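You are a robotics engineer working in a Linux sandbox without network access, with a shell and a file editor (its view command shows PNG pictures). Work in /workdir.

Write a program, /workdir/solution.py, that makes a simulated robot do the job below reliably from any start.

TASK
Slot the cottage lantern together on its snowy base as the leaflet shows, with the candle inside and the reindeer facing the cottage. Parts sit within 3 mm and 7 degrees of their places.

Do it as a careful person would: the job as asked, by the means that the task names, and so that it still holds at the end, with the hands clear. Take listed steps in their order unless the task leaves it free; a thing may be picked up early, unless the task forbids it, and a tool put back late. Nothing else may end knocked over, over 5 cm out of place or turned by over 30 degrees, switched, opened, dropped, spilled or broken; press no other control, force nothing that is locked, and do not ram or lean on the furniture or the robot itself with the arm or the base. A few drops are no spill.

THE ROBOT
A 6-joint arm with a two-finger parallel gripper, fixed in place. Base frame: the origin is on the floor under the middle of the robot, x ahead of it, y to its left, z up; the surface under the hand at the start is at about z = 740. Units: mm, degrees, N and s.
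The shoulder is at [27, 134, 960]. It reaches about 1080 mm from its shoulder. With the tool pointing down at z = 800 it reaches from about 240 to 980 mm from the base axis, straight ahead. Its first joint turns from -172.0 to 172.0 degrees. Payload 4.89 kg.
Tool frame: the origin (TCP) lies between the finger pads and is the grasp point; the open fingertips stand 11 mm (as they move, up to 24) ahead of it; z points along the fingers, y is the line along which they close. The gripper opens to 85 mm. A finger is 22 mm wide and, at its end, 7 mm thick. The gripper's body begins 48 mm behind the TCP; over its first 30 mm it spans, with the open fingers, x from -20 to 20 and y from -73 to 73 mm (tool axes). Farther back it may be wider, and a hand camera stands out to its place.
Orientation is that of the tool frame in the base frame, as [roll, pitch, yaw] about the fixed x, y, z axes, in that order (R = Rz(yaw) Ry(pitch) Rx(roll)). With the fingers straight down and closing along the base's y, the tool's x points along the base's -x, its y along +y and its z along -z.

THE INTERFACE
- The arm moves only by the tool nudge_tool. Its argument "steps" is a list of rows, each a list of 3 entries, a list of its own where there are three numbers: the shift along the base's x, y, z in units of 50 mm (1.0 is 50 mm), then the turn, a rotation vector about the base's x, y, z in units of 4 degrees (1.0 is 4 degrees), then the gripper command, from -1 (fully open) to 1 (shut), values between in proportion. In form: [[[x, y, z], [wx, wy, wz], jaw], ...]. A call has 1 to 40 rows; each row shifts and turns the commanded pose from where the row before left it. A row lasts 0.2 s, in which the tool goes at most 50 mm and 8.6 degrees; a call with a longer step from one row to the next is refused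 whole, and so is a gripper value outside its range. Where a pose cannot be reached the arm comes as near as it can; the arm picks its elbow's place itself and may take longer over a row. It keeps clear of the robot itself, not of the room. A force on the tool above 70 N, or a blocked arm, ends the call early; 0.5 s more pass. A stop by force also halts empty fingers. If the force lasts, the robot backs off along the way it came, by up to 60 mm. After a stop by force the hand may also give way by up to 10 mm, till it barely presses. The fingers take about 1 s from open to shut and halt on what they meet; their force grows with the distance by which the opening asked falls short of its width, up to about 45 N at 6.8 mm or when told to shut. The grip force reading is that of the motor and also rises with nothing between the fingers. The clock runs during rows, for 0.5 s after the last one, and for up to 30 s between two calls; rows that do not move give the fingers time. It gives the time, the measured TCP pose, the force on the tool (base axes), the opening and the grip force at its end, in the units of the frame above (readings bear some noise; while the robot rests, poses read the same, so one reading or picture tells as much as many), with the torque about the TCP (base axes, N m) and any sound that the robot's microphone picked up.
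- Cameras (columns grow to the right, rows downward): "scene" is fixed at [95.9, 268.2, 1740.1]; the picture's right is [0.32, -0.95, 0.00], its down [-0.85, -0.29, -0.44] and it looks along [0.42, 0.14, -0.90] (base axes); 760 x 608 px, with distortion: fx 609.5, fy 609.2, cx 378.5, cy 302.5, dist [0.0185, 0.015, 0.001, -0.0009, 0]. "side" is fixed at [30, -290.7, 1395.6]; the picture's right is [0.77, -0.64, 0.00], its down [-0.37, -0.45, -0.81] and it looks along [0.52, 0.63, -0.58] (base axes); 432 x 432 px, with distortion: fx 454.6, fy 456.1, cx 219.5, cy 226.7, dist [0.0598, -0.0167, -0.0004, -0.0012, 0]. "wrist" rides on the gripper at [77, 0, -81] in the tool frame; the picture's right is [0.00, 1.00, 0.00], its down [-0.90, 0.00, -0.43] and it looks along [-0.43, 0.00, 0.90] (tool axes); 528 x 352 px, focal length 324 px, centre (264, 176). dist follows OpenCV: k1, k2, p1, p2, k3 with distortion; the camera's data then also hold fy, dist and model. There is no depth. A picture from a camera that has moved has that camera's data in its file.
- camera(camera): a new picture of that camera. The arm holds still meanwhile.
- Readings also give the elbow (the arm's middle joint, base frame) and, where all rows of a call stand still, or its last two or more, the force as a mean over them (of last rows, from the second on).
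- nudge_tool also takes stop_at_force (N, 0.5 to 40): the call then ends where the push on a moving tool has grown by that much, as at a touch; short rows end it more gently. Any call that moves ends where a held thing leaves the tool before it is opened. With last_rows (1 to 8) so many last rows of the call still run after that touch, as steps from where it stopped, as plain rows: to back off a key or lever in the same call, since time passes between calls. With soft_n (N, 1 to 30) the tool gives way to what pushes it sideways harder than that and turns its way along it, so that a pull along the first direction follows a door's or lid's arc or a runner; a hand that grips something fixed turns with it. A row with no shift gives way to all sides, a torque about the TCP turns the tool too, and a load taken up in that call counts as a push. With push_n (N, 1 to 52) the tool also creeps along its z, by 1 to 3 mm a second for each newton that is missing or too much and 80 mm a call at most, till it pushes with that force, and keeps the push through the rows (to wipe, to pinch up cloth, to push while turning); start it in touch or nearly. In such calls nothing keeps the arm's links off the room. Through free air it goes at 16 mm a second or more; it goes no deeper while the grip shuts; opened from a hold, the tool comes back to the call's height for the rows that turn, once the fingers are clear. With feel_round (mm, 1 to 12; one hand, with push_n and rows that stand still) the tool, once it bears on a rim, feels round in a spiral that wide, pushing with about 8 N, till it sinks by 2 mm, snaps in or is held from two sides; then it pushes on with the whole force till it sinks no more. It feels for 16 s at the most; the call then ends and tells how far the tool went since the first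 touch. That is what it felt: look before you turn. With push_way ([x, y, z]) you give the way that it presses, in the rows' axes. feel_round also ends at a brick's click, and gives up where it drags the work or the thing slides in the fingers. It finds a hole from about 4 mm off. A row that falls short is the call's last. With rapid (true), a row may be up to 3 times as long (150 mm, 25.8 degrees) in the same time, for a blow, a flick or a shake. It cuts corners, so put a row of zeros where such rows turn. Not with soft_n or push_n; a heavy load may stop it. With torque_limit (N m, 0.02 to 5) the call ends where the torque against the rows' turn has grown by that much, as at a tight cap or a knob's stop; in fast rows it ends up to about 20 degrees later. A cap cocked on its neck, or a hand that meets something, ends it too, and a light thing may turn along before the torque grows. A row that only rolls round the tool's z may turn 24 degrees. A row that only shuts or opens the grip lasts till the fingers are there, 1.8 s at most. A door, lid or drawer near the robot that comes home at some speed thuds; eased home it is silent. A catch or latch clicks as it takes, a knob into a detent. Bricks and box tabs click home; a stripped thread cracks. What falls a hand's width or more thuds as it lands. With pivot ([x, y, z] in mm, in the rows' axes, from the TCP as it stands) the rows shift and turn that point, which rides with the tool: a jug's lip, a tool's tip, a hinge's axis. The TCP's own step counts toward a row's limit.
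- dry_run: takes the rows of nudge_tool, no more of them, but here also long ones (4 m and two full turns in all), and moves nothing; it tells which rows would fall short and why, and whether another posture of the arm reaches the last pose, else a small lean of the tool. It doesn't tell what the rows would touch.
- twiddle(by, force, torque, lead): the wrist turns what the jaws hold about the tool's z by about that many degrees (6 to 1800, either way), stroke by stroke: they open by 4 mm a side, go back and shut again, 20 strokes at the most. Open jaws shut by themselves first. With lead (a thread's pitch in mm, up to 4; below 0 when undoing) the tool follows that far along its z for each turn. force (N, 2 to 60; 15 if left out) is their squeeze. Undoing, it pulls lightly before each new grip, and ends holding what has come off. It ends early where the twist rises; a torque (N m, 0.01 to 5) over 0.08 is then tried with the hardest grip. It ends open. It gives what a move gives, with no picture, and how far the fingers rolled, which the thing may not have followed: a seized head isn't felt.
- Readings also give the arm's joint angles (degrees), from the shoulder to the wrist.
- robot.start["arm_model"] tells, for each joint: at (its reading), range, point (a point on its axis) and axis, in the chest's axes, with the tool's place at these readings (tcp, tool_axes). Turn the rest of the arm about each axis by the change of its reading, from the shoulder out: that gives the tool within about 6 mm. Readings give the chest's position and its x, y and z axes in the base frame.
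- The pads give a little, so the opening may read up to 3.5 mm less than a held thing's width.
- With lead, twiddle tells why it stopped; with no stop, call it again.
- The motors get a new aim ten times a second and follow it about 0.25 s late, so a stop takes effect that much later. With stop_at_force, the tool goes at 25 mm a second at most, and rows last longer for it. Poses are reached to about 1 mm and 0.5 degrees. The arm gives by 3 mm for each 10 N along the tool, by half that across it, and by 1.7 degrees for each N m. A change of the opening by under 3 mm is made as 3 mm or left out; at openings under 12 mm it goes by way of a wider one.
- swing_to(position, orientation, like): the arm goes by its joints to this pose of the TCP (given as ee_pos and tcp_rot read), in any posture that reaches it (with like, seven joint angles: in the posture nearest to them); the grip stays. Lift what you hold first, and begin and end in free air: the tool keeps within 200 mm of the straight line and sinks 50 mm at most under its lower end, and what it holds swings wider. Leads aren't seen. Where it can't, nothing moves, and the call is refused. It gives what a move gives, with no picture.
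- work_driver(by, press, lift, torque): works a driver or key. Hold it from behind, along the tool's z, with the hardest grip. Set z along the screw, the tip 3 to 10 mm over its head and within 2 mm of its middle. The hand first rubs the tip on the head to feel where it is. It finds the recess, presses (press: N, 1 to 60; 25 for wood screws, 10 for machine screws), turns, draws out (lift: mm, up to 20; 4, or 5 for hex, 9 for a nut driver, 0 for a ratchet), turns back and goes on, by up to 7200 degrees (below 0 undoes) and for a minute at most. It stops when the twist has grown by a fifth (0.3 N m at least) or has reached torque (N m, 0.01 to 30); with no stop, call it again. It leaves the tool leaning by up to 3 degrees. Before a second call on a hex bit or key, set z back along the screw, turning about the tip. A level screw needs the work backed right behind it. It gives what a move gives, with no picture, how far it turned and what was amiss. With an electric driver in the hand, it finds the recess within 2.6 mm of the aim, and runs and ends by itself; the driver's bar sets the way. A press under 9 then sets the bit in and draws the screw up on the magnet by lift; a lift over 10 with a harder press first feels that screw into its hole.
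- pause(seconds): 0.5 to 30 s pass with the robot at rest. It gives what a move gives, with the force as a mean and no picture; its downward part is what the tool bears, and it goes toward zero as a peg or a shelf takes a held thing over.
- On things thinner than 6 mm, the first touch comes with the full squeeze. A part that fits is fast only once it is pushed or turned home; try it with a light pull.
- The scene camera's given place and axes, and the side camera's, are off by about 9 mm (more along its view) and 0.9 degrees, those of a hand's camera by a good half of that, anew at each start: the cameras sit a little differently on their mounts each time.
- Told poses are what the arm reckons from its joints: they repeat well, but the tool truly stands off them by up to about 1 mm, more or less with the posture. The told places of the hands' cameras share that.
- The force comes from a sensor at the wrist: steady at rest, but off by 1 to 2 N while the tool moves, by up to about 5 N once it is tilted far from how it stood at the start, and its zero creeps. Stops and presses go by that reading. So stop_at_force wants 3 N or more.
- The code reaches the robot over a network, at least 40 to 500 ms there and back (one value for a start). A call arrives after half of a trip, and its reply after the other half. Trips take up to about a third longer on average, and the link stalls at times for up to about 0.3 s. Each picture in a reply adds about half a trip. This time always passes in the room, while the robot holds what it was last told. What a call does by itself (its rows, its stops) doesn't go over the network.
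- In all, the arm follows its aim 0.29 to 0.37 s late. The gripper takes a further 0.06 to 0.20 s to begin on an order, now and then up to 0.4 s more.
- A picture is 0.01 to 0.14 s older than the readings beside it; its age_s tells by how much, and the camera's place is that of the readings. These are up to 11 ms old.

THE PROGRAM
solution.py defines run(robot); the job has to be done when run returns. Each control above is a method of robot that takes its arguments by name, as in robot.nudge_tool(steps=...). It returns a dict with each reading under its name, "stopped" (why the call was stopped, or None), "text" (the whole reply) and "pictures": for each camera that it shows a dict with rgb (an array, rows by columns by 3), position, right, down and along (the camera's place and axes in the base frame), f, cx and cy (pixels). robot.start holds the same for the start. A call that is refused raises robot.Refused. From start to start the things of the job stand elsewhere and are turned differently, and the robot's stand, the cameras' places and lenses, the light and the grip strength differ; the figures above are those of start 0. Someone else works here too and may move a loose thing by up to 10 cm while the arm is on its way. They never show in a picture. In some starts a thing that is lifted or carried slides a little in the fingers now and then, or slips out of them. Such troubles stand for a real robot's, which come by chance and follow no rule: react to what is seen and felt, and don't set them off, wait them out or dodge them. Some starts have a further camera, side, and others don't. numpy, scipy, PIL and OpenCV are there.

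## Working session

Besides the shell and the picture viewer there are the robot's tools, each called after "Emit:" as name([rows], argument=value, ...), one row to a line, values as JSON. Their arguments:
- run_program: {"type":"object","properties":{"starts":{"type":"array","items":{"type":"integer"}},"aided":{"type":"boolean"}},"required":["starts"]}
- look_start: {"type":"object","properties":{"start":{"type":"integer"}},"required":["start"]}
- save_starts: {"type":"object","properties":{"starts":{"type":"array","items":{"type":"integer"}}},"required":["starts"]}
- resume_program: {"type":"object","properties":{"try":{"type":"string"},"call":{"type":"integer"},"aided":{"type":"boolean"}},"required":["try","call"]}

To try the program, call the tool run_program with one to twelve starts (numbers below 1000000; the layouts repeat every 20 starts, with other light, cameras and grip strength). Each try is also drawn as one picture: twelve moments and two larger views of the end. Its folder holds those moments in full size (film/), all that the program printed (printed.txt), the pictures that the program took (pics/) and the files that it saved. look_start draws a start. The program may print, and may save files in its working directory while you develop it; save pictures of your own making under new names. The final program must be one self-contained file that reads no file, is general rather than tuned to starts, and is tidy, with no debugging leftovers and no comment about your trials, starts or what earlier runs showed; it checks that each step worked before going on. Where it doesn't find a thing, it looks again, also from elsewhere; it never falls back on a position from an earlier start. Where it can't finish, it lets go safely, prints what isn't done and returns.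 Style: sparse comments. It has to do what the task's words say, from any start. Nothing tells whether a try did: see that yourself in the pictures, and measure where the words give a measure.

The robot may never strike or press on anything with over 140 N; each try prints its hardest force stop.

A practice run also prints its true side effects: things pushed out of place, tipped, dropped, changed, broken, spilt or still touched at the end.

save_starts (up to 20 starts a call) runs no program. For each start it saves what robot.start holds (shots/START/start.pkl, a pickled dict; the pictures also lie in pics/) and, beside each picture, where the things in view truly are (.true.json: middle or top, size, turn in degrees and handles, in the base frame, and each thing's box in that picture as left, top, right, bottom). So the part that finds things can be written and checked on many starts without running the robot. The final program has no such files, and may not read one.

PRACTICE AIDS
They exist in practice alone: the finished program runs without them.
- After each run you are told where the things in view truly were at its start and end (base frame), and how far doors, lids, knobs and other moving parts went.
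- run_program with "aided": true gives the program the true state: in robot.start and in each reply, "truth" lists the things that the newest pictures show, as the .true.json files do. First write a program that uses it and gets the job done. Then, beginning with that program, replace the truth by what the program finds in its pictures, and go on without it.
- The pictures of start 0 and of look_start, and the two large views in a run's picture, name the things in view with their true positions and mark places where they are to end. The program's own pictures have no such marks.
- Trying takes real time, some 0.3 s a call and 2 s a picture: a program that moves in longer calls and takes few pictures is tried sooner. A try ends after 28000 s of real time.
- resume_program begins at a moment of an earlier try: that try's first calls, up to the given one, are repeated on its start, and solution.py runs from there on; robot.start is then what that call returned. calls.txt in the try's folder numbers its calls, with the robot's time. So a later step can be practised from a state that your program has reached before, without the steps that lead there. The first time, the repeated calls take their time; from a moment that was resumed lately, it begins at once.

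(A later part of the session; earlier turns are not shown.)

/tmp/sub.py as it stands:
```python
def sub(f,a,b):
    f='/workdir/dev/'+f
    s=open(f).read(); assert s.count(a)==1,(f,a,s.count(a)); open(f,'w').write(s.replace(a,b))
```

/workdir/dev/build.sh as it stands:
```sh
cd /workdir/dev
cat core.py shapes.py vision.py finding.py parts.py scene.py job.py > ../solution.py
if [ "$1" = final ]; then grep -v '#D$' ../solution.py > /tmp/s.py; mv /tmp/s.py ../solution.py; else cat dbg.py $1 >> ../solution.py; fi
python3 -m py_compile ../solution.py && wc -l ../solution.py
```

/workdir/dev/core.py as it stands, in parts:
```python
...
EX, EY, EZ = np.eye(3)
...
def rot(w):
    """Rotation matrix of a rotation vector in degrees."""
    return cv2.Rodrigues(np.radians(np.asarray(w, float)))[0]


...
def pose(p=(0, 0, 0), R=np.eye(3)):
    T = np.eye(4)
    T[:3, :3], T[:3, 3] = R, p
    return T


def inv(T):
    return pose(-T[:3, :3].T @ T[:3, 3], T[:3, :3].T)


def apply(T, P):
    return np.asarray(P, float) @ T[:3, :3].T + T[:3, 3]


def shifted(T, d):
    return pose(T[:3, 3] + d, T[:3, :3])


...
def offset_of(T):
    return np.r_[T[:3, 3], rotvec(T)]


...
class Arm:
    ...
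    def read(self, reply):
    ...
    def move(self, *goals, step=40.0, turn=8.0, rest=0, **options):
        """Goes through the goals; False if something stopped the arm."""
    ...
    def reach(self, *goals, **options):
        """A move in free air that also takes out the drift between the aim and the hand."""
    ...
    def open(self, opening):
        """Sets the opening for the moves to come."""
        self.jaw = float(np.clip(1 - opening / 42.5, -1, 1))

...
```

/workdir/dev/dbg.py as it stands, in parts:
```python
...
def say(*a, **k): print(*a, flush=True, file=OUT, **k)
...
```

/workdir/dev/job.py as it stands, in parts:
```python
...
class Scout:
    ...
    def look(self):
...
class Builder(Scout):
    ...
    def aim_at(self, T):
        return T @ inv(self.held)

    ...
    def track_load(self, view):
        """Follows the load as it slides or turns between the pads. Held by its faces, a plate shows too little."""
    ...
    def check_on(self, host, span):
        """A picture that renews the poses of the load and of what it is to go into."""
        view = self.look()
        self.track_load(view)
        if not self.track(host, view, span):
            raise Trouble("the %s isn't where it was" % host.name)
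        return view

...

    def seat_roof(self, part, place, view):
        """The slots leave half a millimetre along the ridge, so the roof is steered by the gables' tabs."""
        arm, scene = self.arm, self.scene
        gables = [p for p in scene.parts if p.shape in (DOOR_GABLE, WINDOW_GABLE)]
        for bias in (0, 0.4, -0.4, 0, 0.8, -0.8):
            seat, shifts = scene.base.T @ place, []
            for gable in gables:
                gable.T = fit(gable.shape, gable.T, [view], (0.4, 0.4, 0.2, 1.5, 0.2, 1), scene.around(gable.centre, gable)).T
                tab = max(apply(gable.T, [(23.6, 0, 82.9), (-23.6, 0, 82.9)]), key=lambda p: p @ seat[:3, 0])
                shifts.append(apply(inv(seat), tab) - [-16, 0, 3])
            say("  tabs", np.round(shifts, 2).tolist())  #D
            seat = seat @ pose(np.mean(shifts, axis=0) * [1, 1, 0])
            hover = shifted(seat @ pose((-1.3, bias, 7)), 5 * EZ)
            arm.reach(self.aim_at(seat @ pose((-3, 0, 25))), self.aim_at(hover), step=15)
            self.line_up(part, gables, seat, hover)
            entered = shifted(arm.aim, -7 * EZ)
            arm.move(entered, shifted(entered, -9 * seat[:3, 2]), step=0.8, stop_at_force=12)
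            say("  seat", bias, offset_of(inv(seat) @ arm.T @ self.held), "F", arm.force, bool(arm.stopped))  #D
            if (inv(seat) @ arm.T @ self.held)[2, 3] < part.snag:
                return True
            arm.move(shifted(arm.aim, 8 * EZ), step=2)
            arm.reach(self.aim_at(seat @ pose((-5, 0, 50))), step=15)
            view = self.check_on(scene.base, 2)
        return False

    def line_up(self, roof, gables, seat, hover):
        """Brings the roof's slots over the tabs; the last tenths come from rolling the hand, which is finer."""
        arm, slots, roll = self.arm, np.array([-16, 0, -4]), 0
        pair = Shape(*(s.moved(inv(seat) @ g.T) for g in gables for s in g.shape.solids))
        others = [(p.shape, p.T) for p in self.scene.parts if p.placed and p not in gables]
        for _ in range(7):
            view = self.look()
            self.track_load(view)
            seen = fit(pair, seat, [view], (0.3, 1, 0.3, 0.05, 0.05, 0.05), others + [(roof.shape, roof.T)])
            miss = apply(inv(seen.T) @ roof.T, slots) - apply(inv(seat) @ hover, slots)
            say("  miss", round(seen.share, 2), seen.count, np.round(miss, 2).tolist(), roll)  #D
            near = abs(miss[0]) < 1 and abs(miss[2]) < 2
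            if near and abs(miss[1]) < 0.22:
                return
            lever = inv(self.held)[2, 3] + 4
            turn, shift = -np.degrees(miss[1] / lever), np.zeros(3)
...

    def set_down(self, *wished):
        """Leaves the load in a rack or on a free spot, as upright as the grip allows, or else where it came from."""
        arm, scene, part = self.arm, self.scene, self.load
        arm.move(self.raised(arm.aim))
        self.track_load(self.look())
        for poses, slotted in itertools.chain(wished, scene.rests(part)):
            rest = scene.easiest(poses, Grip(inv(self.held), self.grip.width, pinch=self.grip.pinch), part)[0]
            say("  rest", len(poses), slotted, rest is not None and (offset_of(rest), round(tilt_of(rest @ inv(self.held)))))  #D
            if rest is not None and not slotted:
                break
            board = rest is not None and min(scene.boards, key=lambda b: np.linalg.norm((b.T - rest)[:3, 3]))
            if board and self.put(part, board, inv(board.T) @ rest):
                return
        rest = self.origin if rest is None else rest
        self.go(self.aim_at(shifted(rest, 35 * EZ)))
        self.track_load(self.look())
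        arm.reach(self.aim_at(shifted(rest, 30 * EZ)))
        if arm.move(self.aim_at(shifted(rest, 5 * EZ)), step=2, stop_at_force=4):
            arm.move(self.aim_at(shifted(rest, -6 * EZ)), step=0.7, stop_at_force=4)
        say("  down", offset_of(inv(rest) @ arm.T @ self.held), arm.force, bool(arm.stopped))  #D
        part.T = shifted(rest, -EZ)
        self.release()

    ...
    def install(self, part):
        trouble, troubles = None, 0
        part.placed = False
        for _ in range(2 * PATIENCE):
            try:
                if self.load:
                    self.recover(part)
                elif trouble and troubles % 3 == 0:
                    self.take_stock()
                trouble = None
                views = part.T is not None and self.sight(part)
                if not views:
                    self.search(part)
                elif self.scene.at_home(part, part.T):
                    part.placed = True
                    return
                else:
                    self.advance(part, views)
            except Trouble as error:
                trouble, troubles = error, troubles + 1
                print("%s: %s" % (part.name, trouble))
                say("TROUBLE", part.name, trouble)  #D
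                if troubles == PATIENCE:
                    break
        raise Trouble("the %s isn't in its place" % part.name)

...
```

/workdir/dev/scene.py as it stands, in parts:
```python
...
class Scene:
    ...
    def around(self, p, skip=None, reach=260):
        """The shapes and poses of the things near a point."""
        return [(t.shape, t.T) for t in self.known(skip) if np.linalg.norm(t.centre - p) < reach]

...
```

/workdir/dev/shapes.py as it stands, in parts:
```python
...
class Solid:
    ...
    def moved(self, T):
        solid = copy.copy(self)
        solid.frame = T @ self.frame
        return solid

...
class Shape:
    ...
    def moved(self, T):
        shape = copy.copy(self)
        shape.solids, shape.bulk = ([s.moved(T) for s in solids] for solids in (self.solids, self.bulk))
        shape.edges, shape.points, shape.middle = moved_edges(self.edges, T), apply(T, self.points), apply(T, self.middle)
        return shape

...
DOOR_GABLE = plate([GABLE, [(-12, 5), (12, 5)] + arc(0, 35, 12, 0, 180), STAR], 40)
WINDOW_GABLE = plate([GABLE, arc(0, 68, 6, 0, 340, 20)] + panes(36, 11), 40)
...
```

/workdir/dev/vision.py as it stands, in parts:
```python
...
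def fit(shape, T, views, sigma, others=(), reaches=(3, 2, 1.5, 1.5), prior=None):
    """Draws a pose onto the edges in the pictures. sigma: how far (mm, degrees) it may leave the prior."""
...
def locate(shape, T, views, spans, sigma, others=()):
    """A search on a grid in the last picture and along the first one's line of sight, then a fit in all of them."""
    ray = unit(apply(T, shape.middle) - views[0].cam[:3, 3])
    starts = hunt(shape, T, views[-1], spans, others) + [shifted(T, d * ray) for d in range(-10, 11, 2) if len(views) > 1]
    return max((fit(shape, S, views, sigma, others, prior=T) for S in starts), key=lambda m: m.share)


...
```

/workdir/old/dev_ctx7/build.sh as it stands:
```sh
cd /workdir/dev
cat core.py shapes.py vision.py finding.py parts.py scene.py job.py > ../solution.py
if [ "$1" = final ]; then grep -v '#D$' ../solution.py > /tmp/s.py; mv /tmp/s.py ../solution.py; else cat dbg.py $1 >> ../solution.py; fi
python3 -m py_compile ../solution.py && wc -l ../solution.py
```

```bash
cd /workdir; cat > /tmp/e.py <<'E'
exec(open('/tmp/sub.py').read())
sub('vision.py','''[shifted(T, d * ray) for d in range(-10, 11, 2) if len(views) > 1]
''','''[shifted(T, d * ray) for d in range(-10, 11, 2) if views[1:] or not d]
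''')
sub('job.py','''                    part.placed = True
                    return''','''                    part.T, part.placed = self.scene.base.T @ part.place, True
                    return''')
s=open('/workdir/dev/job.py').read()
a=s.index('    def seat_roof('); b=s.index('    def set_down(')
s=s[:a]+'''    def seat_roof(self, part, place, view):
        """The slots leave half a millimetre along the ridge, so the roof is steered by the gables' tabs."""
        arm, scene = self.arm, self.scene
        marks = [p for p in scene.parts if p.placed and (p.is_roof or p.shape in (DOOR_GABLE, WINDOW_GABLE))]
        for bias, slope, x7 in TRIALS:
            seat = scene.base.T @ place
            for mark in marks:
                spans, sigma = ((1, 2, 0, 0, 0, 0), (1, 2, 1, 0.5, 0.5, 1)) if mark.is_roof else ((0, 0, 0, 2, 0, 0), (0.4, 0.4, 0.2, 1.5, 0.2, 1))
                mark.T = locate(mark.shape, scene.base.T @ mark.place, [view], spans, sigma, scene.around(mark.centre, mark)).T
            tabs = [max(apply(inv(seat) @ gable.T, [(23.6, 0, 82.9), (-23.6, 0, 82.9)]), key=lambda p: p[0]) for gable in marks[:2]]
            say("  tabs", np.round(tabs, 2).tolist())  #D
            seat = seat @ pose((np.mean(tabs, axis=0) + 16 * EX) * [1, 1, 0])
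            hover = np.array([x7 - 4 * slope, bias, 11])
            arm.reach(self.aim_at(seat @ pose((-3, 0, 25))), self.aim_at(seat @ pose(hover)), step=15)
            miss = self.line_up(part, marks, seat, hover)
            top = arm.aim
            entered = shifted(arm.aim, seat[:3, :3] @ ([5.7 * slope, 0, -5.7] - miss * [1, 0, 1]))
            arm.move(entered, shifted(entered, -9 * seat[:3, 2]), step=0.8, stop_at_force=12)
            say("  seat", bias, offset_of(inv(seat) @ arm.T @ self.held), "F", arm.force, bool(arm.stopped), 'TRIAL', slope, x7)  #D
            if (inv(seat) @ arm.T @ self.held)[2, 3] < part.snag:
                if slope == LAST: return True
                arm.move(shifted(arm.aim, 10 * seat[:3, 2]), step=2)
            arm.move(shifted(arm.aim, 8 * EZ), step=2)
            arm.reach(self.aim_at(seat @ pose((-5, 0, 50))), step=15)
            view = self.check_on(scene.base, 2)
        return False

    def line_up(self, roof, marks, seat, hover):
        """Brings the roof's slots over the tabs; the last tenths come from rolling the hand, which is finer."""
        arm, slots, roll = self.arm, np.array([-16, 0, -4]), 0
        house = Shape(*(s.moved(inv(seat) @ mark.T) for mark in marks for s in mark.shape.solids))
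        others = [(p.shape, p.T) for p in self.scene.parts if p.placed and p not in marks]
        for _ in range(7):
            view = self.look()
            self.track_load(view)
            seen = fit(house, seat, [view], (0.3, 1, 0.3, 0.05, 0.05, 0.05), others + [(roof.shape, roof.T)])
            miss = apply(inv(seen.T) @ roof.T, slots) - slots - hover
            say("  miss", round(seen.share, 2), seen.count, np.round(miss, 2).tolist(), roll)  #D
            near = abs(miss[0]) < 1.5 and abs(miss[2]) < 2
            if near and abs(miss[1]) < 0.22:
                return miss
            lever = inv(self.held)[2, 3] + 4
            turn, shift = -np.degrees(miss[1] / lever), np.zeros(3)
            if not near or abs(roll + turn) > 1.3:
                turn, shift = -roll, -seat[:3, :3] @ (miss - [0, np.radians(roll) * lever, 0])
            roll += turn
            arm.move(pose(arm.aim[:3, 3] + shift, rot(seat[:3, 0] * turn) @ arm.aim[:3, :3]), rest=1)
        return np.zeros(3)

'''+s[b:]
open('/workdir/dev/job.py','w').write(s)
E
python3 /tmp/e.py; cat > dev/x4.py <<'E'

LAST = 0.3601
TRIALS = [(0, 0, x) for x in (-1.2, -0.6, 0, 0.6, 1.2)] + [(0, 0.36, x) for x in (-1.6, -1, -0.4, 0.2, 0.8)] + [(0, 0.84, x) for x in (-1.6, -1.1, -0.6, 0)] + [(b, LAST, -0.6) for b in (0, .4, -.4, 0, .8, -.8)]
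_install = Builder.install
def install(self, part):
    if self.scene.parts.index(part) < 7: _install(self, part)
Builder.install = install
Builder.disturbed = lambda self: []
E
bash dev/build.sh x4.py
```

```text
1744 ../solution.py
```

Emit:
run_program(starts=[53,47,55,59], aided=true)

```text
start 53: the program ran to its end; ended at 1009 s after 553 calls; force stops 0; side effects: none; picture: runs/020_start53/film.png
truly, at the start (base frame, mm): snowy base middle [576.0, 131.0, 748.0], turned -171.0 degrees; battery candle middle [743.0, -212.0, 766.0], turned -116.0 degrees; door gable middle [682.0, 385.0, 796.0], turned -90.0 degrees; window gable middle [682.0, 515.0, 796.0], turned -90.0 degrees; side wall middle [630.0, 515.0, 772.0], turned -90.0 degrees; side wall middle [630.0, 385.0, 772.0], turned -90.0 degrees; dormer roof middle [515.0, 548.0, 766.0], turned 154.0 degrees; chimney roof middle [537.0, 410.0, 772.0], turned 119.0 degrees; tabbed fir half middle [666.0, -24.0, 787.0], turned -91.0 degrees; pointed fir half middle [664.0, -112.0, 789.0], turned -91.0 degrees; reindeer middle [662.0, -197.0, 783.0], turned -91.0 degrees; picket fence middle [595.0, -61.0, 764.0], turned -91.0 degrees; picket fence middle [593.0, -161.0, 764.0], turned -91.0 degrees; wall board middle [600.0, 450.0, 747.0], turned -90.0 degrees; cottage lantern leaflet middle [879.0, 208.0, 873.0], turned -74.0 degrees; garden board middle [594.0, -111.0, 747.0], turned -91.0 degrees
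truly, at the end (base frame, mm): snowy base middle [576.0, 131.0, 748.0], turned -171.0 degrees; battery candle middle [611.0, 119.0, 770.0], turned -93.0 degrees; door gable middle [606.0, 150.0, 797.0], turned 9.0 degrees; window gable middle [616.0, 87.0, 797.0], turned 9.0 degrees; side wall middle [573.0, 113.0, 785.0], turned -81.0 degrees; side wall middle [648.0, 124.0, 785.0], turned -81.0 degrees; dormer roof middle [649.0, 125.0, 832.0], turned -171.0 degrees; chimney roof middle [569.0, 112.0, 837.0], turned -171.0 degrees; tabbed fir half middle [666.0, -24.0, 787.0], turned -91.0 degrees; pointed fir half middle [664.0, -112.0, 789.0], turned -91.0 degrees; reindeer middle [662.0, -197.0, 783.0], turned -91.0 degrees; picket fence middle [595.0, -61.0, 764.0], turned -91.0 degrees; picket fence middle [593.0, -161.0, 764.0], turned -91.0 degrees; garden board middle [594.0, -111.0, 747.0], turned -91.0 degrees; cottage lantern leaflet middle [879.0, 208.0, 873.0], turned -74.0 degrees; wall board middle [600.0, 450.0, 747.0], turned -90.0 degrees
placed 7 clock 1008

start 47: the program ran to its end; ended at 1273 s after 582 calls; force stops 0; side effects: none; picture: runs/020_start47/film.png
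truly, at the start (base frame, mm): snowy base middle [625.0, 181.0, 748.0], turned 156.0 degrees; battery candle middle [860.0, -172.0, 758.0], turned 92.0 degrees; door gable middle [782.0, 491.0, 796.0], turned -82.0 degrees; window gable middle [764.0, 620.0, 796.0], turned -82.0 degrees; side wall middle [713.0, 613.0, 772.0], turned -82.0 degrees; side wall middle [730.0, 484.0, 772.0], turned -82.0 degrees; dormer roof middle [603.0, 582.0, 766.0], turned -126.0 degrees; chimney roof middle [649.0, 472.0, 772.0], turned -82.0 degrees; tabbed fir half middle [760.0, -4.0, 787.0], turned -88.0 degrees; pointed fir half middle [762.0, -92.0, 789.0], turned -88.0 degrees; reindeer middle [764.0, -177.0, 783.0], turned -88.0 degrees; picket fence middle [691.0, -44.0, 764.0], turned -88.0 degrees; picket fence middle [693.0, -144.0, 764.0], turned -88.0 degrees; garden board middle [692.0, -94.0, 747.0], turned -88.0 degrees
truly, at the end (base frame, mm): snowy base middle [626.0, 181.0, 748.0], turned 156.0 degrees; battery candle middle [647.0, 152.0, 770.0], turned 111.0 degrees; door gable middle [660.0, 180.0, 798.0], turned 157.0 degrees; window gable middle [634.0, 121.0, 797.0], turned 157.0 degrees; side wall middle [612.0, 166.0, 785.0], turned -114.0 degrees; side wall middle [682.0, 136.0, 785.0], turned -114.0 degrees; dormer roof middle [682.0, 135.0, 832.0], turned 156.0 degrees; chimney roof middle [608.0, 167.0, 837.0], turned 156.0 degrees; tabbed fir half middle [760.0, -4.0, 787.0], turned -88.0 degrees; pointed fir half middle [762.0, -92.0, 789.0], turned -88.0 degrees; reindeer middle [764.0, -177.0, 783.0], turned -88.0 degrees; picket fence middle [691.0, -44.0, 764.0], turned -88.0 degrees; picket fence middle [693.0, -144.0, 764.0], turned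 -88.0 degrees; garden board middle [692.0, -94.0, 747.0], turned -88.0 degrees
placed 7 clock 1270

start 55: the program ran to its end; ended at 943 s after 577 calls; force stops 0; side effects: none; picture: runs/020_start55/film.png
truly, at the start (base frame, mm): snowy base middle [519.0, 257.0, 748.0], turned -18.0 degrees; battery candle middle [683.0, -123.0, 766.0], turned 51.0 degrees; door gable middle [616.0, 451.0, 796.0], turned -88.0 degrees; window gable middle [610.0, 581.0, 796.0], turned -88.0 degrees; side wall middle [558.0, 578.0, 772.0], turned -88.0 degrees; side wall middle [564.0, 449.0, 772.0], turned -88.0 degrees; dormer roof middle [476.0, 576.0, 766.0], turned -88.0 degrees; chimney roof middle [496.0, 475.0, 772.0], turned -81.0 degrees; tabbed fir half middle [619.0, -10.0, 787.0], turned -92.0 degrees; pointed fir half middle [616.0, -98.0, 789.0], turned -92.0 degrees; reindeer middle [613.0, -183.0, 783.0], turned -92.0 degrees; picket fence middle [548.0, -45.0, 764.0], turned -92.0 degrees; picket fence middle [545.0, -145.0, 764.0], turned -92.0 degrees; wall board middle [531.0, 512.0, 747.0], turned -88.0 degrees
truly, at the end (base frame, mm): snowy base middle [518.0, 257.0, 748.0], turned -17.0 degrees; battery candle middle [493.0, 283.0, 770.0], turned -143.0 degrees; door gable middle [483.0, 252.0, 797.0], turned -17.0 degrees; window gable middle [502.0, 313.0, 797.0], turned -18.0 degrees; side wall middle [529.0, 272.0, 785.0], turned 73.0 degrees; side wall middle [456.0, 295.0, 785.0], turned 73.0 degrees; dormer roof middle [455.0, 294.0, 832.0], turned -17.0 degrees; chimney roof middle [533.0, 269.0, 837.0], turned -17.0 degrees; tabbed fir half middle [619.0, -10.0, 787.0], turned -92.0 degrees; pointed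 fir half middle [616.0, -98.0, 789.0], turned -92.0 degrees; reindeer middle [613.0, -183.0, 783.0], turned -92.0 degrees; picket fence middle [548.0, -45.0, 764.0], turned -92.0 degrees; picket fence middle [545.0, -145.0, 764.0], turned -92.0 degrees; wall board middle [530.0, 512.0, 747.0], turned -88.0 degrees; garden board middle [546.0, -95.0, 747.0], turned -92.0 degrees; cottage lantern leaflet middle [875.0, 190.0, 873.0], turned -100.0 degrees
placed 7 clock 942

start 59: the program ran to its end; ended at 900 s after 555 calls; force stops 0; side effects: none; picture: runs/020_start59/film.png
truly, at the start (base frame, mm): snowy base middle [567.0, 298.0, 748.0], turned -2.0 degrees; battery candle middle [407.0, -39.0, 766.0], turned -146.0 degrees; door gable middle [627.0, 505.0, 796.0], turned -87.0 degrees; window gable middle [620.0, 635.0, 796.0], turned -87.0 degrees; side wall middle [568.0, 632.0, 772.0], turned -87.0 degrees; side wall middle [575.0, 503.0, 772.0], turned -87.0 degrees; dormer roof middle [499.0, 622.0, 766.0], turned 170.0 degrees; chimney roof middle [395.0, 494.0, 766.0], turned 93.0 degrees; tabbed fir half middle [651.0, 72.0, 787.0], turned -95.0 degrees; pointed fir half middle [643.0, -15.0, 789.0], turned -95.0 degrees; reindeer middle [635.0, -100.0, 783.0], turned -95.0 degrees; picket fence middle [577.0, 41.0, 764.0], turned -95.0 degrees; picket fence middle [569.0, -59.0, 764.0], turned -95.0 degrees; garden board middle [573.0, -9.0, 747.0], turned -95.0 degrees; cottage lantern leaflet middle [877.0, 221.0, 873.0], turned -87.0 degrees; wall board middle [541.0, 566.0, 747.0], turned -87.0 degrees
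truly, at the end (base frame, mm): snowy base middle [567.0, 298.0, 748.0], turned -2.0 degrees; battery candle middle [536.0, 317.0, 770.0], turned -60.0 degrees; door gable middle [534.0, 286.0, 797.0], turned -2.0 degrees; window gable middle [537.0, 350.0, 797.0], turned -2.0 degrees; side wall middle [574.0, 316.0, 785.0], turned 88.0 degrees; side wall middle [498.0, 319.0, 786.0], turned 88.0 degrees; dormer roof middle [497.0, 319.0, 832.0], turned -2.0 degrees; chimney roof middle [578.0, 315.0, 837.0], turned -2.0 degrees; tabbed fir half middle [651.0, 72.0, 787.0], turned -95.0 degrees; pointed fir half middle [643.0, -15.0, 789.0], turned -95.0 degrees; reindeer middle [635.0, -100.0, 783.0], turned -95.0 degrees; picket fence middle [577.0, 41.0, 764.0], turned -95.0 degrees; picket fence middle [569.0, -59.0, 764.0], turned -95.0 degrees; cottage lantern leaflet middle [877.0, 221.0, 873.0], turned -87.0 degrees; wall board middle [541.0, 566.0, 747.0], turned -87.0 degrees; garden board middle [573.0, -9.0, 747.0], turned -95.0 degrees
candle: it isn't where it was
placed 7 clock 899
```

```bash
cd /workdir; ls runs | tail -20; for d in runs/020*; do echo $d; grep -h TRIAL $d/log.txt; done
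```

```text
016_start4
017_start4
018_start10
018_start14
018_start17
018_start2
018_start6
018_start7
019_start40
019_start41
019_start47
019_start53
019_start55
019_start56
019_start58
019_start59
020_start47
020_start53
020_start55
020_start59
runs/020_start47
  seat 0 [-1.3 -0.2  0.1  0.7 -0.1 -0. ] F [ 5.1 -2.3  7.7] False TRIAL 0 -1.2
  seat 0 [-1.6 -0.   0.1 -0.1 -0.1 -0.1] F [ 5.2 -2.2  5.4] False TRIAL 0 -0.6
  seat 0 [-0.5  0.3 -0.3 -0.  -0.1 -0.1] F [ 4.5 -2.   7.9] False TRIAL 0 0
  seat 0 [-0.5 -0.5 -0.2 -0.1 -0.2  0. ] F [ 4.3 -2.1  5.3] False TRIAL 0 0.6
  seat 0 [ 0.1  0.2  0.5 -0.1 -0.1 -0. ] F [ 3.9 -2.3  8.4] False TRIAL 0 1.2
  seat 0 [-0.8 -0.1 -0.1  0.  -0.1 -0. ] F [ 5.1 -2.1  5.1] False TRIAL 0.36 -1.6
  seat 0 [-0.6  0.2  0.2 -0.1 -0.1 -0. ] F [ 4.9 -3.1  7.7] False TRIAL 0.36 -1
  seat 0 [-0.4  0.   0.1 -0.1 -0.1  0. ] F [ 4.8 -2.2  5.3] False TRIAL 0.36 -0.4
  seat 0 [-0.2  0.4  0.9  0.  -0.2 -0. ] F [ 3.5 -1.2 10.1] False TRIAL 0.36 0.2
  seat 0 [ 0.2  0.1  0.7 -0.2 -0.3 -0. ] F [ 2.8 -1.1  8.6] False TRIAL 0.36 0.8
  seat 0 [-0.3 -0.1  0.3 -0.3 -0.1  0.2] F [ 3.8 -2.2  7.8] False TRIAL 0.84 -1.6
  seat 0 [-0.8  0.7  0.5 -0.3 -0.1  0.3] F [ 4.1 -2.3  6. ] False TRIAL 0.84 -1.1
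  seat 0 [ 0.   0.6  0.7  0.3 -0.3 -0. ] F [ 1.9 -1.2 11. ] False TRIAL 0.84 -0.6
  seat 0 [ 0.4  0.7  0.7 -0.1 -0.2 -0. ] F [ 1.6 -1.7  8.8] False TRIAL 0.84 0
  seat 0 [-0.2  0.7  0.2 -0.5 -0.3  0.1] F [ 4.8 -3.   7.7] False TRIAL 0.3601 -0.6
  seat 0 [-1.  -0.4  0.1  0.  -0.2  0.1] F [-6.9  1.6  5.6] False TRIAL 0 -1.2
  seat 0 [-0.2 -1.1  0.1 -0.  -0.1 -0.1] F [-6.3  2.6  6.3] False TRIAL 0 -0.6
  seat 0 [-0.2 -0.1  6.8  1.3  0.1 -0.1] F [-0.4 -0.2 -0.6] True TRIAL 0 0
  seat 0 [ 0.3 -0.6  0.7  0.2 -0.   0.1] F [0.2 0.1 0. ] True TRIAL 0 0.6
  seat 0 [ 0.3  0.1  8.2  0.2  0.3 -0.2] F [-0.2 -0.2 -1. ] True TRIAL 0 1.2
  seat 0 [-1.3 -0.9 -0.1  0.  -0.1  0.1] F [-5.7  1.9  6.8] False TRIAL 0.36 -1.6
  seat 0 [-0.3 -1.5  0.2  0.  -0.3 -0.3] F [-5.8  1.7  7.1] False TRIAL 0.36 -1
  seat 0 [-0.1 -0.4  0.6 -0.4  0.1  0.1] F [-1.2 -0.3 -0.4] True TRIAL 0.36 -0.4
  seat 0 [ 0.  -0.6  0.2 -0.2 -0.1  0.3] F [-4.1  0.5  9.7] False TRIAL 0.36 0.2
  seat 0 [ 0.6 -0.3  0.7 -0.3 -0.  -0. ] F [-2.   1.   8.9] False TRIAL 0.36 0.8
  seat 0 [-1.5 -0.7  7.6 -0.6  0.2  0.1] F [-0.2 -0.5 -0.9] True TRIAL 0.84 -1.6
  seat 0 [ 0.2 -0.6  0.4  0.3  0.   0.1] F [-4.4  2.2  8.8] False TRIAL 0.84 -1.1
  seat 0 [ 0.3 -0.1  0.3  0.1 -0.1 -0.1] F [-0.8  0.   0.3] True TRIAL 0.84 -0.6
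  seat 0 [ 0.4  0.1  0.5 -0.8 -0.1  0.1] F [-3.4  1.1  9.3] False TRIAL 0.84 0
  seat 0 [-0.7 -0.6  0.3 -0.5 -0.2  0. ] F [-5.5  2.6  6.4] False TRIAL 0.3601 -0.6
runs/020_start53
  seat 0 [-2.2 -0.1 -0.2 -0.6 -0.3 -0.3] F [7.  1.5 6.9] False TRIAL 0 -1.2
  seat 0 [-0.3 -0.1  7.2  0.6 -0.4  0.1] F [0.4 0.3 0. ] True TRIAL 0 -0.6
  seat 0 [-0.4 -0.4  0.1  0.4 -0.2 -0.2] F [5.2 0.2 6. ] False TRIAL 0 0
  seat 0 [-0.2 -0.8 -0.2  0.6 -0.1  0.2] F [4.7 0.4 7.5] False TRIAL 0 0.6
  seat 0 [-0.  -1.   0.3  0.1 -0.2 -0. ] F [3.3 0.7 8.4] False TRIAL 0 1.2
  seat 0 [-1.7 -0.3 -0.4  0.1 -0.1 -0. ] F [4.5 0.5 5.8] False TRIAL 0.36 -1.6
  seat 0 [-1.2  0.2 -0.1 -0.2 -0.4 -0.1] F [5.2 0.  5.9] False TRIAL 0.36 -1
  seat 0 [-0.4  0.3  7.   0.3  0.3 -0.2] F [ 1.1 -0.4  0.2] True TRIAL 0.36 -0.4
  seat 0 [-0.5 -0.1  7.3 -1.  -0.3 -0. ] F [ 1.2 -0.7  0.7] True TRIAL 0.36 0.2
  seat 0 [ 0.3 -0.   0.3 -0.1 -0.6 -0.3] F [4.5 0.9 9.3] False TRIAL 0.36 0.8
  seat 0 [-1.4 -0.4 -0.2  0.2 -0.2  0.1] F [5.8 0.4 5.9] False TRIAL 0.84 -1.6
  seat 0 [-0.9  0.1 -0.1 -0.2 -0.  -0.2] F [5.5 0.6 5.5] False TRIAL 0.84 -1.1
  seat 0 [-0.1 -0.2  0.1  0.4 -0.1  0. ] F [5.1 0.1 5.3] False TRIAL 0.84 -0.6
  seat 0 [-0.  -0.3  0.5 -0.1 -0.1  0. ] F [0.5 0.3 8.6] False TRIAL 0.84 0
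  seat 0 [-0.8 -0.4  0.2  0.2 -0.  -0.3] F [5.2 0.  7.6] False TRIAL 0.3601 -0.6
  seat 0 [-1.  -0.   0.5 -0.1 -0.3 -0.1] F [-0.3 -0.9 -0.1] True TRIAL 0 -1.2
  seat 0 [-0.7  0.4  0.5  0.1  0.   0.3] F [-5.9 -2.4  7.6] False TRIAL 0 -0.6
  seat 0 [-0.5 -0.2  0.4 -0.1 -0.2 -0. ] F [-5.6 -2.4  7.5] False TRIAL 0 0
  seat 0 [ 0.2  0.5  0.8  0.1 -0.   0.1] F [-1.2 -0.7  2. ] True TRIAL 0 0.6
  seat 0 [-0.3 -0.1  0.6 -0.  -0.2  0.2] F [-0.6 -0.9  2.5] True TRIAL 0 1.2
  seat 0 [-0.7  0.4  0.6 -0.1 -0.3 -0. ] F [-6.1 -1.   7.7] False TRIAL 0.36 -1.6
  seat 0 [-0.4  0.5  0.4 -0.2 -0.3 -0.1] F [-5.5 -1.8  7.6] False TRIAL 0.36 -1
  seat 0 [-0.8  0.4  6.6  1.6  0.   0.3] F [-0.2 -1.1  0.3] True TRIAL 0.36 -0.4
  seat 0 [-0.4  1.7  7.4  2.3 -0.   0.4] F [-0.8 -0.6  0.6] True TRIAL 0.36 0.2
  seat 0 [ 0.8  1.1  7.8  1.1 -0.2  0.2] F [-0.1 -0.6  0.4] True TRIAL 0.36 0.8
  seat 0 [-0.4  0.3  0.2  0.1 -0.2 -0.3] F [-6.3 -1.5  7.6] False TRIAL 0.84 -1.6
  seat 0 [-0.4 -0.2  0.5  0.1  0.   0.1] F [-0.8 -0.5  0.1] True TRIAL 0.84 -1.1
  seat 0 [ 0.3 -0.1  0.6  0.8 -0.1 -0.2] F [-0.1 -0.8 -0.3] True TRIAL 0.84 -0.6
  seat 0 [ 0.2  0.2  0.5 -0.2 -0.1  0. ] F [ 0.5 -0.5  0.5] True TRIAL 0.84 0
  seat 0 [-0.1  0.6  0.4  0.1 -0.1 -0.2] F [-0.4 -0.3  0.3] True TRIAL 0.3601 -0.6
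runs/020_start55
  seat 0 [-1.8 -1.   0.1 -1.  -0.2 -0.3] F [-1.1  0.   1.1] True TRIAL 0 -1.2
  seat 0 [-0.3 -1.2 -0.1 -0.5  0.1  0.1] F [-0.9 -0.5  1.6] True TRIAL 0 -0.6
  seat 0 [-0.6 -1.1 -0.2 -0.  -0.1 -0.1] F [-7.7  0.8  8.9] False TRIAL 0 0
  seat 0 [ 0.1 -1.9  7.7  0.  -0.1 -0. ] F [ 0.2 -1.   1. ] True TRIAL 0 0.6
  seat 0 [ 0.4 -1.7 -0.5 -0.4 -0.1  0. ] F [ 0.2 -0.6  0.9] True TRIAL 0 1.2
  seat 0 [-1.4 -0.9 -0.2 -0.9 -0.1 -0.2] F [-6.2  1.5  8.1] False TRIAL 0.36 -1.6
  seat 0 [-0.7 -1.2  0.  -0.  -0.1  0. ] F [-7.1  0.8  8.7] False TRIAL 0.36 -1
  seat 0 [-0.5 -0.6  0.1 -0.2 -0.   0.1] F [-0.6 -1.2  1.4] True TRIAL 0.36 -0.4
  seat 0 [-1.1 -0.7  7.8 -0.   0.1  0. ] F [ 0.  -0.1  0.5] True TRIAL 0.36 0.2
  seat 0 [ 0.2 -0.5  0.5 -0.1 -0.1  0.1] F [ 0.4 -0.9  1.8] True TRIAL 0.36 0.8
  seat 0 [-0.7 -0.6 -0.1 -0.8 -0.   0.1] F [ 0.1 -0.7  0.9] True TRIAL 0.84 -1.6
  seat 0 [-0.4 -0.3  0.3 -0.3  0.   0.1] F [ 0.5 -0.2  0.6] True TRIAL 0.84 -1.1
  seat 0 [-0.3 -1.1  0.2 -0.5 -0.1  0.3] F [ 0.2 -0.8  0.7] True TRIAL 0.84 -0.6
  seat 0 [ 0.6 -0.8  0.1 -1.5 -3.5 -0.3] F [ 0.4 -0.9  1.6] True TRIAL 0.84 0
  seat 0 [-0.7 -1.2  0.7  0.3  0.   0.2] F [-0.2 -0.5  1.7] True TRIAL 0.3601 -0.6
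  seat 0 [-1.2 -0.4  0.2  0.  -0.1  0.2] F [ 5.4 -1.5  7.8] False TRIAL 0 -1.2
  seat 0 [-0.9  0.6  0.  -0.2 -0.2 -0. ] F [ 5.2 -2.   6.6] False TRIAL 0 -0.6
  seat 0 [-0.4  0.1  0.  -0.4 -0.2  0.2] F [ 4.5 -1.7  6.7] False TRIAL 0 0
  seat 0 [ 0.   0.6  7.3  1.4 -0.3  0.1] F [ 0.9 -0.8  1. ] True TRIAL 0 0.6
  seat 0 [ 0.7  0.7  7.8  1.3 -0.4 -0.2] F [ 0.8 -0.5  0.8] True TRIAL 0 1.2
  seat 0 [-1.5  0.9  6.8  0.9 -0.4 -0.1] F [ 0.8 -0.8  1. ] True TRIAL 0.36 -1.6
  seat 0 [-1.2  0.3  0.3  0.5 -0.4  0. ] F [ 4.  -2.2  6.9] False TRIAL 0.36 -1
  seat 0 [-0.7  1.2  7.4  0.2  0.  -0.2] F [ 0.4 -1.5  1.1] True TRIAL 0.36 -0.4
  seat 0 [ 0.2  1.1  8.2 -0.3  0.   0.1] F [ 0.3 -1.1  0.9] True TRIAL 0.36 0.2
  seat 0 [ 0.7  0.7  0.5  0.4 -0.2  0.3] F [ 1.1 -0.9  8.7] False TRIAL 0.36 0.8
  seat 0 [-1.3 -0.4 -0.1  0.2 -0.2  0.1] F [ 3.7 -1.6  7.2] False TRIAL 0.84 -1.6
  seat 0 [ 0.1 -0.4  0.2  0.2 -0.1 -0.2] F [ 0.4 -1.   1.3] True TRIAL 0.84 -1.1
  seat 0 [-0.1 -0.1  0.3  0.5 -0.1 -0.1] F [ 2.1 -0.6  7.8] False TRIAL 0.84 -0.6
  seat 0 [ 0.6 -0.1  0.7  0.3  0.1  0.1] F [-1.5  0.6  4.9] True TRIAL 0.84 0
  seat 0 [-0.3 -0.4 -0.1 -0.  -0.2 -0. ] F [ 3.9 -1.4  7.4] False TRIAL 0.3601 -0.6
runs/020_start59
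  seat 0 [-2.   0.4  6.7 -0.3  0.1  0.2] F [-0.8  0.3 -1.3] True TRIAL 0 -1.2
  seat 0 [-1.6  0.7 -0.3  0.  -0.   0.3] F [-8.8 -0.1  6.5] False TRIAL 0 -0.6
  seat 0 [-0.4  0.2  6.7  0.3 -0.   0. ] F [-0.5 -0.3 -1.8] True TRIAL 0 0
  seat 0 [-0.9  0.   0.2  0.9 -0.   0.2] F [-0.8 -0.4  0.2] True TRIAL 0 0.6
  seat 0 [ 0.6  0.8  7.4 -0.1  0.2  0. ] F [-0.4  0.3 -1.2] True TRIAL 0 1.2
  seat 0 [-2.3 -0.6  5.3 -0.3  0.3  0.1] F [-1.9  0.5  3.3] True TRIAL 0.36 -1.6
  seat 0 [-1.1 -0.3 -0.3 -0.4 -0.  -0.3] F [-1.3  0.3 -0.8] True TRIAL 0.36 -1
  seat 0 [-1.2  0.5 -0.3 -0.2 -0.1 -0. ] F [-8.1  0.3  7.5] False TRIAL 0.36 -0.4
  seat 0 [-0.4  0.7  6.8  0.8  0.5  0. ] F [-0.8 -0.5 -1.3] True TRIAL 0.36 0.2
  seat 0 [ 0.3  0.   7.3 -0.   0.3  0. ] F [-0.1  0.5 -0.9] True TRIAL 0.36 0.8
  seat 0 [-1.1 -1.1 -0.   0.4 -0.   0.1] F [-7.8 -0.2  7.1] False TRIAL 0.84 -1.6
  seat 0 [-0.6 -0.3 -0.3 -0.1 -0.  -0.2] F [-6.2  0.1  7.8] False TRIAL 0.84 -1.1
  seat 0 [-0.2  0.4  0.1 -0.  -0.1  0.1] F [-0.1 -0.5  3.4] True TRIAL 0.84 -0.6
  seat 0 [-0.3 -0.5 -0.2  0.1 -0.1  0. ] F [-4.4  0.3  6.8] False TRIAL 0.84 0
  seat 0 [-1.  -0.7 -0.4  0.1 -0.1  0.1] F [-0.3  0.1 -0.3] True TRIAL 0.3601 -0.6
  seat 0 [-0.5 -0.4  0.5 -0.5 -0.2  0. ] F [ 4.6  0.2 11.7] False TRIAL 0 -1.2
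  seat 0 [-0.7 -0.2  0.5 -0.  -0.   0.3] F [3.4 0.6 9. ] False TRIAL 0 -0.6
  seat 0 [-0.1 -0.8  0.3 -0.6 -0.2  0.3] F [ 6.1  1.1 10.6] False TRIAL 0 0
  seat 0 [ 0.1  0.5  7.5  1.2 -0.3  0.3] F [0.5 1.3 2.4] True TRIAL 0 0.6
  seat 0 [ 0.5 -0.7  7.6 -0.5 -0.2  0.4] F [0.1 2.2 2.7] True TRIAL 0 1.2
  seat 0 [-0.8  0.1  0.5 -0.1 -0.1  0.1] F [4.1 0.9 7.9] False TRIAL 0.36 -1.6
  seat 0 [-0.2 -0.9  0.1 -0.5 -0.   0.2] F [ 3.5  1.9 11.1] False TRIAL 0.36 -1
  seat 0 [ 0.   0.   0.3 -0.2 -0.1  0.2] F [3.8 1.4 9.6] False TRIAL 0.36 -0.4
  seat 0 [ 0.1 -0.   8.2 -0.6 -0.2  0.4] F [-0.8  2.1  2.6] True TRIAL 0.36 0.2
  seat 0 [ 1.3 -0.1  8.4  0.9  0.1  0.2] F [0.1 0.9 3. ] True TRIAL 0.36 0.8
  seat 0 [ 0.2 -0.2  0.5 -0.3 -0.4 -0.2] F [ 4.6  2.4 10.8] False TRIAL 0.84 -1.6
  seat 0 [-0.  -0.   0.4 -0.2 -0.1  0. ] F [3.4 1.2 8.6] False TRIAL 0.84 -1.1
  seat 0 [ 0.4 -0.1  0.5 -0.2 -0.2  0. ] F [ 3.5  1.  11.2] False TRIAL 0.84 -0.6
  seat 0 [ 0.2 -0.3  0.4 -0.8 -0.2 -0. ] F [3.  1.4 9.2] False TRIAL 0.84 0
  seat 0 [-0.5 -1.   0.2 -0.2 -0.1  0.2] F [3.7 1.2 8.9] False TRIAL 0.3601 -0.6
```

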